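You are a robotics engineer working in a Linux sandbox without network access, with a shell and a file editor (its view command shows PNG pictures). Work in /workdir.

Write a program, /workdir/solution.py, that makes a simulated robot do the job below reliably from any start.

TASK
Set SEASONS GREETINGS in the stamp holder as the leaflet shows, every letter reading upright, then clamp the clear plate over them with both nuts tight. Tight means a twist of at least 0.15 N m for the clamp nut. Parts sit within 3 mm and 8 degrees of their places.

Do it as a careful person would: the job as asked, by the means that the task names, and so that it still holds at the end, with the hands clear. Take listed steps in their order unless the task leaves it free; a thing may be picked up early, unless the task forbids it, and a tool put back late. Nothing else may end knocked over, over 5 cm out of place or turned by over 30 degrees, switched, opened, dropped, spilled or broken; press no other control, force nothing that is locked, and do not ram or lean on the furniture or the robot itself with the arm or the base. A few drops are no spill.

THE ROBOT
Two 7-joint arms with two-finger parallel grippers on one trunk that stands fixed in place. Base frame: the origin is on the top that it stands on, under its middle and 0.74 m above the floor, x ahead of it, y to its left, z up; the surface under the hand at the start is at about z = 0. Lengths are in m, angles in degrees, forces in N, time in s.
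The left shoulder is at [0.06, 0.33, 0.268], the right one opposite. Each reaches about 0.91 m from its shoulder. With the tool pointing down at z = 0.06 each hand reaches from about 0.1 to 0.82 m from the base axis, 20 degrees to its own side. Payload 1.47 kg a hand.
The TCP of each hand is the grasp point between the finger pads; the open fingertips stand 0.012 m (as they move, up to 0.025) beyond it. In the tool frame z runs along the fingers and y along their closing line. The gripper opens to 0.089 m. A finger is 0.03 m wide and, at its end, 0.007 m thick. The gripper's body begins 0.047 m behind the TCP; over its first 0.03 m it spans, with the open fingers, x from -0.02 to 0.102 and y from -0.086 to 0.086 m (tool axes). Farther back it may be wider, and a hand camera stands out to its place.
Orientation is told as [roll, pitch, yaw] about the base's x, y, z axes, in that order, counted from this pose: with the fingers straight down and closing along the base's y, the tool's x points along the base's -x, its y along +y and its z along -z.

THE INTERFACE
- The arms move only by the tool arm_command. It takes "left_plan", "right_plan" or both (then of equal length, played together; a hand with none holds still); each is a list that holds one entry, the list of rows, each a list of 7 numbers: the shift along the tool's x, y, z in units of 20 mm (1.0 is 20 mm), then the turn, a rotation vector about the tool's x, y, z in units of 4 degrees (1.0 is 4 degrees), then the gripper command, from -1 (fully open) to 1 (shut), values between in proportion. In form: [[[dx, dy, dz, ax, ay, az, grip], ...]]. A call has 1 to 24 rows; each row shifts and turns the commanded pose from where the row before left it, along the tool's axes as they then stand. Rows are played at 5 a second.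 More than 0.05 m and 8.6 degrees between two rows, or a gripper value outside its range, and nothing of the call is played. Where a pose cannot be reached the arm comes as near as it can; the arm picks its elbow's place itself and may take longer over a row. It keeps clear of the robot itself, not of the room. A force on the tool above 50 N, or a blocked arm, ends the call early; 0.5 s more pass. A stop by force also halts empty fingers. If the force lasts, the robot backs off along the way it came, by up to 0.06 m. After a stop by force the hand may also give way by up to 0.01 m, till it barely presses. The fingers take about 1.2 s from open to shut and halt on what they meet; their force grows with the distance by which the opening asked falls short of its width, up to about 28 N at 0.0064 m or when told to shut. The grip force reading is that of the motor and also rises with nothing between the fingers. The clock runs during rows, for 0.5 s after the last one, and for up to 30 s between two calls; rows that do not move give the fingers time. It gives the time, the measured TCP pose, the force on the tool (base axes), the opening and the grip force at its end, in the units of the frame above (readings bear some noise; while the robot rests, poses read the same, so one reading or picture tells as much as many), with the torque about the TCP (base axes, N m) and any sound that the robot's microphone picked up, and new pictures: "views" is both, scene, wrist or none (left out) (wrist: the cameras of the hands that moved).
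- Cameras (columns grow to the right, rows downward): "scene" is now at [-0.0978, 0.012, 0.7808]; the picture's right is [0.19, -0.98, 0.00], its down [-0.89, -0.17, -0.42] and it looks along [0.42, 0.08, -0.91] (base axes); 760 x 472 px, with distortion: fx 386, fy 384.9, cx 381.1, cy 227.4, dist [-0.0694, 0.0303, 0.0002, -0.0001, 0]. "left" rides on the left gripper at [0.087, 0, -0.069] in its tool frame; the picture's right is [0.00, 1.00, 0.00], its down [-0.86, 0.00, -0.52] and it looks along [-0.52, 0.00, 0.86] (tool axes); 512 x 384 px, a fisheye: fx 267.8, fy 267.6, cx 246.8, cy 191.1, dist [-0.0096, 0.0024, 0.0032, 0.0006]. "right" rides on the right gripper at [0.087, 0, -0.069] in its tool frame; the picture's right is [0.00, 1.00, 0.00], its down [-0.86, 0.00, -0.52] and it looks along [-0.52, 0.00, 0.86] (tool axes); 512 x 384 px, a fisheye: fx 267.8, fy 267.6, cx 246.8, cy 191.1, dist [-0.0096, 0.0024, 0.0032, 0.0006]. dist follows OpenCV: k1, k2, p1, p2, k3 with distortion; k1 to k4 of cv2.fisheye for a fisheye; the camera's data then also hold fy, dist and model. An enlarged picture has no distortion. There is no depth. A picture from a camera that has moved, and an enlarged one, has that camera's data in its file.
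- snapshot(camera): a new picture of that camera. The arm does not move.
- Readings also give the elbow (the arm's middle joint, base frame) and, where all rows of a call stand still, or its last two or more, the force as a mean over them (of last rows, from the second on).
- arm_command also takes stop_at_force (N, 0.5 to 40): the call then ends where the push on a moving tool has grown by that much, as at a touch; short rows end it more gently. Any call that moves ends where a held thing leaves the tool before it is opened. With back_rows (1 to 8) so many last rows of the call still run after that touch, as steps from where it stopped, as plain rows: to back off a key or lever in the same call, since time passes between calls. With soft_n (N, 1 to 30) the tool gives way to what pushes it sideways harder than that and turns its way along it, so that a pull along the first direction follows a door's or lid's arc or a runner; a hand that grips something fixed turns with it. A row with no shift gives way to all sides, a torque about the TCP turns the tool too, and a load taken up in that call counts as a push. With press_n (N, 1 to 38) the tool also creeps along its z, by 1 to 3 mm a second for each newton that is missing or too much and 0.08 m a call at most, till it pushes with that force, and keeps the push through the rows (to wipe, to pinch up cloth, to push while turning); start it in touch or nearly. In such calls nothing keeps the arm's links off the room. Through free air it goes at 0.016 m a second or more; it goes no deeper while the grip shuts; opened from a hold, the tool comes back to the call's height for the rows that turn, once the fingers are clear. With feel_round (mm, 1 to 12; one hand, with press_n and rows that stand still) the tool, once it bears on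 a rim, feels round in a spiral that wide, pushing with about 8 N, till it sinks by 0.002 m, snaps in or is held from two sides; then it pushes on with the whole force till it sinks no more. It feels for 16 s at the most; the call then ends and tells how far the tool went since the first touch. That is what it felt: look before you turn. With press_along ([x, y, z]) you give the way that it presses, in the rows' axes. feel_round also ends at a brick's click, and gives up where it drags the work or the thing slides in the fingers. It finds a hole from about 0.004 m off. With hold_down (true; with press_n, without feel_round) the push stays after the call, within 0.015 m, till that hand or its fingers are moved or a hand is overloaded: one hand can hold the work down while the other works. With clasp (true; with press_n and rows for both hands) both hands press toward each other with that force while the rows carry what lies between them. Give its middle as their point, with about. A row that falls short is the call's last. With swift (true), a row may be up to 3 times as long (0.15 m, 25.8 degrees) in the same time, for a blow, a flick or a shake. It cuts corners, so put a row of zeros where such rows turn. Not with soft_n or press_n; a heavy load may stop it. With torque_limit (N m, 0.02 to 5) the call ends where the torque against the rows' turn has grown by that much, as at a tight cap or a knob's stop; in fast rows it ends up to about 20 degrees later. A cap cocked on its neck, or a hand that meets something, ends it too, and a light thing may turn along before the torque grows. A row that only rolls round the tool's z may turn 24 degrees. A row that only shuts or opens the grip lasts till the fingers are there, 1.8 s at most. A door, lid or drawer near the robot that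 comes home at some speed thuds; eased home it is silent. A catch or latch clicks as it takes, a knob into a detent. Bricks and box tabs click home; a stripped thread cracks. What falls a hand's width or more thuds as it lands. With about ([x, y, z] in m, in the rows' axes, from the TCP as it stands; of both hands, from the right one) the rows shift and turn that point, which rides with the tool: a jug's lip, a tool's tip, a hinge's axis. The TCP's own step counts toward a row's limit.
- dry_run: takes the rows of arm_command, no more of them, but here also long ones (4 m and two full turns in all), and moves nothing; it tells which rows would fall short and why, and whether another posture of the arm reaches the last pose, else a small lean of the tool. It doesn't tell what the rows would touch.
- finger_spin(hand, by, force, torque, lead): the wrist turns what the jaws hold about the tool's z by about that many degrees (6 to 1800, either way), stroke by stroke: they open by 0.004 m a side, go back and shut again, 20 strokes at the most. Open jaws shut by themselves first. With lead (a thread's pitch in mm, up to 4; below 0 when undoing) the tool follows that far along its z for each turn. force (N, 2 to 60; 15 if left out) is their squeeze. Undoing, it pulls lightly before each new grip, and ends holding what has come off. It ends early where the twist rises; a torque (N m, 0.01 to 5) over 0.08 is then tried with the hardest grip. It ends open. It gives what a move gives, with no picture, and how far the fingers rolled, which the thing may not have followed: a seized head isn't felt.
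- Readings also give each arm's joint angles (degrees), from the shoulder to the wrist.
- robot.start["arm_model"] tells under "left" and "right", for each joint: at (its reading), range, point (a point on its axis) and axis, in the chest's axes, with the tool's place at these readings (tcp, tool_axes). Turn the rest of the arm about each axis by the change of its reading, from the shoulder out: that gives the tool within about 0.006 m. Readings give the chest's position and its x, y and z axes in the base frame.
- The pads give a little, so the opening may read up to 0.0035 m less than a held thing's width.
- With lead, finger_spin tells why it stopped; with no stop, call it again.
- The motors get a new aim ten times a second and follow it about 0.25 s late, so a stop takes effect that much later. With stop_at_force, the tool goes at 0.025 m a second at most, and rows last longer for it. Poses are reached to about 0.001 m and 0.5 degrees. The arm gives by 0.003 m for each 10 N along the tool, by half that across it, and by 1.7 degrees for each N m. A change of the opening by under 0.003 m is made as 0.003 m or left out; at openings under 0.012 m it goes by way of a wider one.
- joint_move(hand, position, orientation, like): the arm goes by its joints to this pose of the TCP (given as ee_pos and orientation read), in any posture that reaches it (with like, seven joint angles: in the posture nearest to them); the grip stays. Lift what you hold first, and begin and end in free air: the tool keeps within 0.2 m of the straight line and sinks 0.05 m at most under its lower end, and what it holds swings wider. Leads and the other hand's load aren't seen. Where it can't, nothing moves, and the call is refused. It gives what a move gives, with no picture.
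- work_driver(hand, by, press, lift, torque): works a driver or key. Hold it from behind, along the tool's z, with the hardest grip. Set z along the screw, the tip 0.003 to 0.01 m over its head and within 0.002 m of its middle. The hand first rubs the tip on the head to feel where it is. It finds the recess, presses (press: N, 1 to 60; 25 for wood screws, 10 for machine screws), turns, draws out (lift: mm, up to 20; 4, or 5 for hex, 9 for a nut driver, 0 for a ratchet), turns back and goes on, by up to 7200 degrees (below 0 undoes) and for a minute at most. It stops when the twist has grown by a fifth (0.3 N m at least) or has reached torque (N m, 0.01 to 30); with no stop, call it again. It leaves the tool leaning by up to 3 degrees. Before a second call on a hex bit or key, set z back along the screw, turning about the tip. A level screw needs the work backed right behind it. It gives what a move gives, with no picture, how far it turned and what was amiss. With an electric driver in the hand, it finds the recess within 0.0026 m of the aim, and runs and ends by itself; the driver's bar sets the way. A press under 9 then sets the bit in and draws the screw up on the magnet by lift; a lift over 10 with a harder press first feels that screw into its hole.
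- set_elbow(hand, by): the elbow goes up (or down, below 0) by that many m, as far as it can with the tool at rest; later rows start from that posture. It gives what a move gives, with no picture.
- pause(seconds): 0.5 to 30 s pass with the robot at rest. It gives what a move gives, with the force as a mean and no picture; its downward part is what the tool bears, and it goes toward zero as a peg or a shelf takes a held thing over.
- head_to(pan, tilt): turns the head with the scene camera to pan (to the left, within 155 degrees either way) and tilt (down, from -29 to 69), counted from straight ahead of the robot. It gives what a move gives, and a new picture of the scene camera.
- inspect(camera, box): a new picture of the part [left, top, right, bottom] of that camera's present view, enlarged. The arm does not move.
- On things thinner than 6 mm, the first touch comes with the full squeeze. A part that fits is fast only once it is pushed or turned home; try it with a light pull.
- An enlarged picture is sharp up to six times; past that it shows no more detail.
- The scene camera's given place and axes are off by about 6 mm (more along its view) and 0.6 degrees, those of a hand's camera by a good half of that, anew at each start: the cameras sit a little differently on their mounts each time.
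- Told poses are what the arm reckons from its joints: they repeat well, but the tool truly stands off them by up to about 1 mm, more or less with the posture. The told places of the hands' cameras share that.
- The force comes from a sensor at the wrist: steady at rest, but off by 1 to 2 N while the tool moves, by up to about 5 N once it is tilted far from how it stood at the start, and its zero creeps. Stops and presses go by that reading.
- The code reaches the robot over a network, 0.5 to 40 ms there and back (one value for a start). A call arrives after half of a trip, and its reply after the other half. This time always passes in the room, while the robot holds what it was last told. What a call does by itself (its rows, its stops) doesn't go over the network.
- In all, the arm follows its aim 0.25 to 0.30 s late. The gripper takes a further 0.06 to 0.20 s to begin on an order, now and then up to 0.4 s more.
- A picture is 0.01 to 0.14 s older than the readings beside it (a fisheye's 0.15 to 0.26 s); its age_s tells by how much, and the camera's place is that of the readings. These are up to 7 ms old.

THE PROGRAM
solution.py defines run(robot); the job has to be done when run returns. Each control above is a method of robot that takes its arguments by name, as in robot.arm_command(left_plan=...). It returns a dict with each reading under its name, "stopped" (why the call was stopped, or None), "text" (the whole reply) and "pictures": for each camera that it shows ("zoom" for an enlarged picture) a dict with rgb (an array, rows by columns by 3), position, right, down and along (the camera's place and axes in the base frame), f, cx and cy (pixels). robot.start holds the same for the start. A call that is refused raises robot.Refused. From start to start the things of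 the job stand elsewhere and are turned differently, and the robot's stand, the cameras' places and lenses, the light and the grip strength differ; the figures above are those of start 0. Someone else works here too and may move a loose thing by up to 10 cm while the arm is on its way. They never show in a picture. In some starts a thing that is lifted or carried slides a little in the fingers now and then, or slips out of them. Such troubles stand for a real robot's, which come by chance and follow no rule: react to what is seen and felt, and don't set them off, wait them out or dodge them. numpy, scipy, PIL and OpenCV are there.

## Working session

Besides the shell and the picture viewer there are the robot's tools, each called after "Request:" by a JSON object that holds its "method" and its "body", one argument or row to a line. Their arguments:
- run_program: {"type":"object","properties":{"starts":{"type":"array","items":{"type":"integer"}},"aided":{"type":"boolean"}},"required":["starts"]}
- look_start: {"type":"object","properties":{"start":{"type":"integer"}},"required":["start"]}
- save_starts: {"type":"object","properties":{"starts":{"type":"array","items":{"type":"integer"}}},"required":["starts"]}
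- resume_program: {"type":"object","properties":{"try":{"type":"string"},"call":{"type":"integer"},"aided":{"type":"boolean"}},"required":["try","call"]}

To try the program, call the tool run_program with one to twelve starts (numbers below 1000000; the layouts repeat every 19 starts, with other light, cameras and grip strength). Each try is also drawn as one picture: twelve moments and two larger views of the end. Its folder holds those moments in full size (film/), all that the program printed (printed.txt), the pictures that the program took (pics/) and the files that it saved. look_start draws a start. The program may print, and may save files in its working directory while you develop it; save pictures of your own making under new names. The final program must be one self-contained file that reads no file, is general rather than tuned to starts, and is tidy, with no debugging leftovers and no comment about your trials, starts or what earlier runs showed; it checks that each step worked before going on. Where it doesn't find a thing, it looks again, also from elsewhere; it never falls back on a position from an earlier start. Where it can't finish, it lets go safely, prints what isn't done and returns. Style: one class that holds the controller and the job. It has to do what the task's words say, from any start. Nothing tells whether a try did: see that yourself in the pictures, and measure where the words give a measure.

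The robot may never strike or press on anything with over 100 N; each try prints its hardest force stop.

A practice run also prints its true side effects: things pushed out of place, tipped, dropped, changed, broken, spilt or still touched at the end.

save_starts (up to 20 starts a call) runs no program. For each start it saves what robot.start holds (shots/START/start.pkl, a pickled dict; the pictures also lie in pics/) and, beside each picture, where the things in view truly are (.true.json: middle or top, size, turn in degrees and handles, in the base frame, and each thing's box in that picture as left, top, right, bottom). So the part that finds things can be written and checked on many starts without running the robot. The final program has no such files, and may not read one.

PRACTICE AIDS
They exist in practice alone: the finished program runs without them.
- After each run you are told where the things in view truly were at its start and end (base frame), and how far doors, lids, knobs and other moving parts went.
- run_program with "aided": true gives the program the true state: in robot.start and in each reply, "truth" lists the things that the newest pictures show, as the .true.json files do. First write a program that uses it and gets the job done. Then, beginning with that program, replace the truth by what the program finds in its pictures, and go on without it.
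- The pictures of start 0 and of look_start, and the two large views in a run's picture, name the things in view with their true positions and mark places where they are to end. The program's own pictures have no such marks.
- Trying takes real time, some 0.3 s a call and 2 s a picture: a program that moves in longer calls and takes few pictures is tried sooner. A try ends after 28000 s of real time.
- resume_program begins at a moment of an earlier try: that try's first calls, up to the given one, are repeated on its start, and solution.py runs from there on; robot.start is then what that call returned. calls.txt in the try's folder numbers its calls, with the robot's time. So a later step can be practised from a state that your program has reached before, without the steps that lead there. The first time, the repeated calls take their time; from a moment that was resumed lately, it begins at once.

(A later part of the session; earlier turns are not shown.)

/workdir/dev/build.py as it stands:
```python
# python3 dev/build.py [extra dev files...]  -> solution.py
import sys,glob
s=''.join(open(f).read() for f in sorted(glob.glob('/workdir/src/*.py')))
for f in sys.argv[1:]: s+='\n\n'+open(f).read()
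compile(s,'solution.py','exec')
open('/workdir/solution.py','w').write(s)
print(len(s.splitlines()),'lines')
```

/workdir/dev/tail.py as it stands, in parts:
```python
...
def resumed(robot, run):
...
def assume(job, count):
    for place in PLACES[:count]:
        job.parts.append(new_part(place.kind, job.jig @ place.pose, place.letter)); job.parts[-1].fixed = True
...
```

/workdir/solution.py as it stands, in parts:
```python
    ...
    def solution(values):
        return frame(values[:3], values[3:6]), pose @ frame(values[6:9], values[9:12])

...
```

Request:
{"method": "resume_program", "body": {
  "try": "056_start178",
  "call": 107
}}

```text
start 178: the program ran to its end; ended at 412 s after 147 calls; force stops 0; side effects: none; picture: runs/058_start178/film.png
truly, at the start (base frame, m): peg letter s middle [0.401, 0.129, 0.028], turned -106.0 degrees; peg letter e middle [0.41, 0.306, 0.028], turned -81.0 degrees; peg letter a middle [0.252, -0.256, 0.028], turned -147.0 degrees; peg letter s middle [0.455, 0.221, 0.028], turned -92.0 degrees; peg letter o middle [0.438, -0.291, 0.028], turned 31.0 degrees; peg letter n middle [0.428, -0.223, 0.028], turned 100.0 degrees; peg letter s middle [0.441, 0.013, 0.028], turned 136.0 degrees; peg letter g middle [0.458, 0.309, 0.028], turned -153.0 degrees; peg letter r middle [0.35, 0.187, 0.032], turned -90.0 degrees; peg letter e middle [0.392, -0.294, 0.028], turned 132.0 degrees; peg letter e middle [0.252, 0.23, 0.028], turned 100.0 degrees; peg letter t middle [0.405, 0.235, 0.032], turned -180.0 degrees; peg letter i middle [0.257, -0.194, 0.028], turned 34.0 degrees; peg letter n middle [0.279, 0.329, 0.028], turned -119.0 degrees; peg letter g middle [0.223, -0.303, 0.028],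 turned -18.0 degrees; peg letter s middle [0.475, -0.022, 0.019], turned 90.0 degrees
truly, at the end (base frame, m): peg letter s middle [0.362, 0.01, 0.031], turned -90.0 degrees; peg letter e middle [0.41, 0.306, 0.028], turned -81.0 degrees; peg letter a middle [0.361, 0.03, 0.031], turned -90.0 degrees; peg letter s middle [0.361, 0.07, 0.031], turned -90.0 degrees; peg letter o middle [0.362, -0.01, 0.031], turned 90.0 degrees; peg letter n middle [0.361, -0.029, 0.031], turned 90.0 degrees; peg letter s middle [0.361, -0.05, 0.031], turned -90.0 degrees; peg letter g middle [0.458, 0.309, 0.028], turned -153.0 degrees; peg letter r middle [0.319, 0.07, 0.031], turned -90.0 degrees; peg letter e middle [0.362, 0.05, 0.031], turned -90.0 degrees; peg letter e middle [0.32, 0.05, 0.031], turned -90.0 degrees; peg letter t middle [0.405, 0.235, 0.032], turned -180.0 degrees; peg letter i middle [0.257, -0.194, 0.028], turned 34.0 degrees; peg letter n middle [0.279, 0.329, 0.028], turned -119.0 degrees; peg letter g middle [0.32, 0.091, 0.031], turned -90.0 degrees; peg letter s middle [0.476, -0.022, 0.019], turned 90.0 degrees
over -0.21979262955098733
[ 0.66 -0.37 -0.02] [ 0.  -0.   0.3]
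```

```bash
cd /workdir && grep -E -A7 'OFFSET' runs/058*/log.txt | grep -E 'OFFSET|glide|text' | cut -c1-190; head -12 runs/058*/log.txt | cut -c1-190;  grep -E 'follow|MISHAP' runs/058*/log.txt
```

```text
 229.5   209 c27 OFFSET (1.2, 0)
 233.0   213 c28   glide left err [-0.4  0.3  1.2] [ 0.1 -0.  -0. ] z 63.7 F [-0.3, 0.1, 0.0] w 16.0 STOP
 235.6   214 c30   glide left err [0.1 0.3 0. ] [ 0. -0.  0.] z 108.6 F [0.0, 0.3, -0.5] w 26.0 
 256.3   237 c44 OFFSET (0, -1.5)
 259.7   241 c45   glide right err [0.3 1.  1.5] [0.1 0.  0.3] z 57.8 F [-1.5, -1.5, 5.8] w 16.0 
 262.6   244 c47   glide right err [-0.  -0.7 -1.2] [-0. -0.  0.] z 101.6 F [0.0, 0.3, 0.4] w 26.0 
 280.0   262 c61 OFFSET (-1.5, 1.5)
 281.6   263 c62   glide right err [ 0.1 -0.3 20. ] [-0.1 -0.3  0.2] z 76.8 F [0.1, -0.4, 0.8] w 16.0 STOP
 282.8   265 c63   text right joints allow a turn about the tool's z of: [220.0, -130.0]
 285.2   269 c64   glide right err [ 0.5 -0.8  1.7] [-0.2 -0.2 -0.2] z 58.5 F [1.4, -1.0, 0.8] w 16.0 STOP
 287.8   271 c66   glide right err [-1.2  1.3  0.1] [0.  0.  0.1] z 103.4 F [-0.1, 0.2, 0.2] w 26.0 
 309.2   294 c80 OFFSET (2.2, 0)
 311.0   295 c81   glide left err [ 0.6 -0.  20.6] [0.  0.1 0.3] z 77.6 F [-0.3, 0.3, 0.1] w 16.0 STOP
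 312.2   297 c82   text left joints allow a turn about the tool's z of: [350.0, -40.0]
 313.4   299 c83   glide left err [ 1.   0.1 20.3] [0.  0.1 0.3] z 77.3 F [-0.2, 0.0, 0.0] w 16.0 STOP
 318.9   307 c84   text left joints allow a turn about the tool's z of: [360.0, -40.0] | the left tool went since the first touch: [-0.0038, 0.0006, -0.0189] | stopped in row 3 (left hand): 
 343.3   334 c101 OFFSET (0, 2.5)
 345.1   336 c102   glide left err [ 0.8 -0.9 19.9] [-0.2 -0.1 -0.4] z 79.1 F [-0.3, -0.1, 0.2] w 16.0 STOP
 346.2   337 c103   text left joints allow a turn about the tool's z of: [220.0, -130.0]
 349.0   342 c104   glide left err [ 0.4 -1.5  1.4] [-0.   0.1  0.2] z 60.6 F [0.0, -0.5, 0.2] w 16.0 STOP
 351.6   344 c106   glide left err [-0.4 -0.2  0.6] [-0.  0. -0.] z 106.1 F [0.1, 0.1, -0.5] w 26.0 
 371.3   367 c122 OFFSET (-1.0, -1.0)
 374.7   371 c123   glide left err [0.7 0.2 2.1] [-0.1  0.2 -0.1] z 58.7 F [-1.5, 1.4, 4.8] w 16.0 
 377.9   374 c125   glide left err [-0.5  0.3 -1.6] [-0.  -0.1  0. ] z 102.1 F [0.2, 0.3, -0.5] w 26.0 
 402.9   400 c140 OFFSET (1.8, -0.6)
 406.4   406 c141   glide right err [-0.3  0.4  1.7] [ 0.2 -0.   0.1] z 60.1 F [-1.4, 0.9, 1.3] w 16.0 STOP
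 409.2   408 c143   glide right err [ 0.4 -0.3  0.4] [-0.   0.   0.1] z 105.5 F [0.0, 0.3, 0.4] w 26.0 
   0.0     0 c0 begin 04:02:23
 176.6   103 c1   glide left err [ 0.3 -0.4  1.3] [ 0.2  0.1 -0. ] z 57.9 F [-0.9, 1.8, 2.8] w 16.0 
 179.3   106 c3   glide left err [-0.5 -0.6 -0.5] [-0.2 -0.2  0. ] z 101.8 F [-0.2, 0.2, -0.3] w 26.0 
 179.3   107 c4     fit v4 sup 0.94 [361.62  29.22  39.98] [ 0.1 -0.1  0.2]
 179.3   107 c4     locate v4 sup 0.95 [361.66  29.24  39.95] [ 0.1 -0.4 -0.1]
 179.3   107 c4     fit v4 sup 0.94 [361.61  29.2   39.98] [ 0.  -0.   0.3]
 179.3   107 c4 measure peg A [361.61  29.2   39.98] [ 0.  -0.   0.3] tilt 0 
 181.7   109 c5   travel left [300. 380. 440.] [-11. -39.  -0. 115.   0. 104. -11.]
 181.7   110 c6 follow [0. 0. 0.] [-0.  0. -0.]
 181.7   182 c15 survey O(437,-292,37) S(401,128,37) N(279,329,37) R(350,187,41) plate(231,10,20) nut(169,-254,11 t25) S(441,12,37) G(458,308,37) I(257,-195,37) A(361,29,40) G(223,-304,37) n
 181.7   182 c15 plan S ('left', 'S', [401.0, 128.0, 37.0], 'tilt 0/0', [-9.0, -0.0, 22.5], 'FINAL')
 216.0   195 c16   travel left [398. 120. 105.] [ 30.  -2.   2. 142.   0.  40. -74.]
 181.7   110 c6 follow [0. 0. 0.] [-0.  0. -0.]
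 354.2   349 c109 follow [0. 0. 0.] [-0.  0. -0.]
 411.6   413 c146 follow [0. 0. 0.] [-0.  0. -0.]
```

```bash
cd /workdir && cat > dev/x15.py <<'EOF'
def run(robot):
    job = resumed(robot, '056_start178')
    assume(job, 2)
    job.run()
EOF
python3 dev/build.py dev/tail.py dev/x15.py
```

```text
2018 lines
```

Request:
{"method": "resume_program", "body": {
  "try": "056_start178",
  "call": 112
}}

```text
start 178: the program ran to its end; ended at 1454 s after 467 calls; force stops 0; side effects: none; picture: runs/059_start178/film.png
truly, at the start (base frame, m): peg letter s middle [0.401, 0.129, 0.028], turned -106.0 degrees; peg letter e middle [0.41, 0.306, 0.028], turned -81.0 degrees; peg letter a middle [0.252, -0.256, 0.028], turned -147.0 degrees; peg letter s middle [0.455, 0.221, 0.028], turned -92.0 degrees; peg letter o middle [0.438, -0.291, 0.028], turned 31.0 degrees; peg letter n middle [0.428, -0.223, 0.028], turned 100.0 degrees; peg letter s middle [0.441, 0.013, 0.028], turned 136.0 degrees; peg letter g middle [0.458, 0.309, 0.028], turned -153.0 degrees; peg letter r middle [0.35, 0.187, 0.032], turned -90.0 degrees; peg letter e middle [0.392, -0.294, 0.028], turned 132.0 degrees; peg letter e middle [0.252, 0.23, 0.028], turned 100.0 degrees; peg letter t middle [0.405, 0.235, 0.032], turned -180.0 degrees; peg letter i middle [0.257, -0.194, 0.028], turned 34.0 degrees; peg letter n middle [0.279, 0.329, 0.028], turned -119.0 degrees; peg letter g middle [0.223, -0.303, 0.028], turned -18.0 degrees; peg letter s middle [0.475, -0.022, 0.019], turned 90.0 degrees
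truly, at the end (base frame, m): peg letter s middle [0.358, 0.011, 0.031], turned -90.0 degrees; peg letter e middle [0.316, 0.031, 0.031], turned -90.0 degrees; peg letter a middle [0.358, 0.031, 0.031], turned -90.0 degrees; peg letter s middle [0.358, 0.07, 0.03], turned -90.0 degrees; peg letter o middle [0.358, -0.009, 0.031], turned 90.0 degrees; peg letter n middle [0.358, -0.029, 0.031], turned 90.0 degrees; peg letter s middle [0.358, -0.049, 0.031], turned -90.0 degrees; peg letter g middle [0.316, -0.049, 0.031], turned -90.0 degrees; peg letter r middle [0.316, 0.071, 0.03], turned -90.0 degrees; peg letter e middle [0.358, 0.051, 0.031], turned -90.0 degrees; peg letter e middle [0.316, 0.05, 0.031], turned -90.0 degrees; peg letter t middle [0.316, 0.011, 0.031], turned -90.0 degrees; peg letter i middle [0.316, -0.009, 0.031], turned 90.0 degrees; peg letter n middle [0.316, -0.029, 0.031], turned 90.0 degrees; peg letter g middle [0.316, 0.09, 0.03], turned -90.0 degrees; peg letter s middle [0.316, -0.069, 0.031], turned -91.0 degrees
Trouble: the peg is not between the fingers
Trouble: the plate is not between the fingers
The letters are set and the plate is clamped.
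```

```bash
cd /workdir && python3 dev/build.py; grep -E 'follow|MISHAP|DONE|spin' runs/059*/log.txt | cut -c1-150; python3 dev/lg.py 059
```

```text
1899 lines
 198.6    38 c2 follow [-2.99  0.97  0.  ] [0.  0.  0.3]
 435.1   330 c144 follow [0. 0. 0.] [ 0.  0. -0.]
 503.2   396 c185 MISHAP in pick the peg is not between the fingers
 508.9   401 c189 follow [0. 0. 0.] [ 0.  0. -0.]
 718.2   677 c296 MISHAP in pick the plate is not between the fingers
 723.0   681 c300 follow [0. 0. 0.] [ 0.  0. -0.]
 932.7  1005 c356 spin right 946 {} rolled 946.0 tool [336.1 119.2  85.9] [-172.5   48.7    0.6] T [-0.05, 0.05, -0.01] F [0.3, 0.2, 0.6]
 995.7  1084 c357 spin right 946 {} rolled 946.0 tool [336.5 119.3  84. ] [-138.9  112.7    0.4] T [-0.05, 0.13, 0.0] F [0.8, 0.2, 0.2]
1111.9  1226 c391 spin left 843 {} rolled 843.0 tool [337.2 -99.4  88.8] [-85.3 158.1  -0.6] T [-0.03, 0.03, 0.0] F [0.2, 0.2, -0.4]
1164.8  1304 c392 spin left 843 {} rolled 843.0 tool [337.9 -98.7  86.6] [ 96.9 151.2  -0.3] T [-0.03, 0.08, 0.0] F [0.5, 0.2, -0.3]
1191.4  1334 c402 spin left 90 {'torque': 0.17} rolled 90.0 tool [337.2 121.9  82.2] [-127.   127.2   -0.1] T [-0.07, 0.06, 0.0] F [0.4, 0.5, -0.2]
1209.6  1362 c403 spin left 180 {'torque': 0.26} rolled 180.0 tool [336.8 121.6  81.9] [-126.7  127.4   -0.3] T [-0.04, 0.04, 0.0] F [0.3, 0.3, -0.1]
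1229.0  1383 c412 spin right 90 {'torque': 0.17} rolled 90.0 tool [337.1 -99.2  82.3] [-126.6  127.5   -0.2] T [-0.05, 0.11, 0.0] F [0.6, 0.2, 0.1]
1245.7  1405 c413 spin right 180 {'torque': 0.26} rolled 180.0 tool [ 336.9 -100.7   82.4] [-127.3  127.3   -0.7] T [-0.02, 0.06, 0.0] F [0.4, 0.1, 0.
1267.0  1429 c422 spin left 90 {'torque': 0.17} rolled 90.0 tool [336.8 121.3  82.3] [ -0.5 179.9  -0.2] T [-0.06, 0.08, 0.01] F [0.5, 0.5, -0.2]
1292.5  1463 c423   stopped finger_spin the twist at the wrist rose to the torque asked for [[0.1, 0.2, -0.4], [0.8, 0.0, -0.1]]
1292.5  1463 c423 spin left 180 {'torque': 0.26} rolled 111.0 tool [336.6 121.   81.1] [-91.6 154.9  -0.1] T [-0.02, 0.02, -0.01] F [0.1, 0.2, -0.4]
1313.3  1494 c432 spin right 90 {'torque': 0.17} rolled 90.0 tool [336.  -99.2  82.5] [-127.4  127.2   -0.4] T [-0.03, 0.09, 0.0] F [0.6, 0.0, -0.3]
1339.9  1547 c433   stopped finger_spin the twist at the wrist rose to the torque asked for [[0.3, 0.1, -0.4], [1.0, 0.0, -0.2]]
1339.9  1547 c433 spin right 180 {'torque': 0.26} rolled 97.0 tool [ 335.6 -100.1   82. ] [-175.8  -37.4    0.4] T [-0.02, 0.15, 0.0] F [1.0, 0.0, -0.
1360.7  1576 c442 spin left 90 {'torque': 0.17} rolled 90.0 tool [337.2 121.5  81.7] [-127.5  127.     0.1] T [-0.04, 0.06, 0.0] F [0.4, 0.4, -0.1]
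1374.3  1605 c443   stopped finger_spin the twist at the wrist rose to the torque asked for [[0.4, 0.4, -0.2], [0.7, 0.1, -0.1]]
1374.3  1605 c443 spin left 180 {'torque': 0.26} rolled 21.0 tool [337.2 122.   81.4] [-91.2 155.1  -0.1] T [-0.05, 0.07, 0.0] F [0.4, 0.4, -0.2]
1399.7  1642 c452   stopped finger_spin the twist at the wrist rose to the torque asked for [[0.5, 0.4, -0.2], [1.0, 0.0, 0.1]]
1399.7  1642 c452 spin right 90 {'torque': 0.17} rolled 1.0 tool [335.6 -99.5  82.6] [179.7 -10.5   0.2] T [-0.01, 0.14, 0.01] F [1.0, 0.0, 0.1]
1411.7  1661 c453   stopped finger_spin the twist at the wrist rose to the torque asked for [[0.3, 0.6, -0.2], [0.8, -0.1, -0.1]]
1411.7  1661 c453 spin right 180 {'torque': 0.26} rolled 1.0 tool [335.9 -99.5  82.3] [177.9 -27.2   0.2] T [-0.01, 0.13, 0.0] F [0.8, -0.1, -0.1]
1435.7  1692 c462   stopped finger_spin the twist at the wrist rose to the torque asked for [[0.6, 0.5, -0.1], [1.0, 0.2, -0.2]]
1435.7  1692 c462 spin left 90 {'torque': 0.17} rolled 1.0 tool [337.3 120.9  81.8] [179.9  -0.6   0.2] T [-0.06, 0.08, 0.0] F [0.6, 0.5, -0.1]
1449.3  1723 c463   stopped finger_spin the twist at the wrist rose to the torque asked for [[0.5, 0.4, -0.2], [0.5, 0.2, 0.0]]
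1449.3  1723 c463 spin left 180 {'torque': 0.26} rolled 21.0 tool [337.6 120.6  81.6] [174.3 -43.8   0.2] T [-0.04, 0.09, 0.01] F [0.5, 0.4, -0.2]
1454.0  1727 c466 DONE
== 059_start178 DONE 1454.0 1727 c466 texts 1 tight 0 slides 
   503.2 c185 MISHAP in pick the peg is not between the fingers
   558.4 aside N l [273, 396, 8] 38/52 -> [422, 56, 37] t0
   660.7 aside S l [482, -22, 20] 4/45 -> [374, 212, 54] t0
   666.5 c270 read S 0.72 [-0.2 0.8] 0
   718.2 c296 MISHAP in pick the plate is not between the fingers
   842.5 aside nut r [83, 67, 8] 22/22 -> [202, 45, 18] t0
   1032.8 aside nut l [167, -253, 11] 5/30 -> [232, -115, 18] t0
```

```bash
cd /workdir && python3 -m pyflakes solution.py 2>&1 | head; grep -n -i -E '#.*(start|trial|run |tried|earlier)' solution.py; grep -n -E 'open\(|pickle|print\(|import ' solution.py; cp solution.py scratch/solution_060.py; cp -r src scratch/src_060
```

```text
python3.13: No module named pyflakes
10:import contextlib
11:import itertools
12:import math
13:from types import SimpleNamespace
15:import cv2
16:import numpy as np
17:from numpy.lib.stride_tricks import sliding_window_view
18:from scipy.optimize import least_squares
19:from scipy.spatial.transform import Rotation
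1892:                print("Trouble:", mishap)
1895:        print("Not done: " + ", ".join(steps) if steps else "The letters are set and the plate is clamped.")
```

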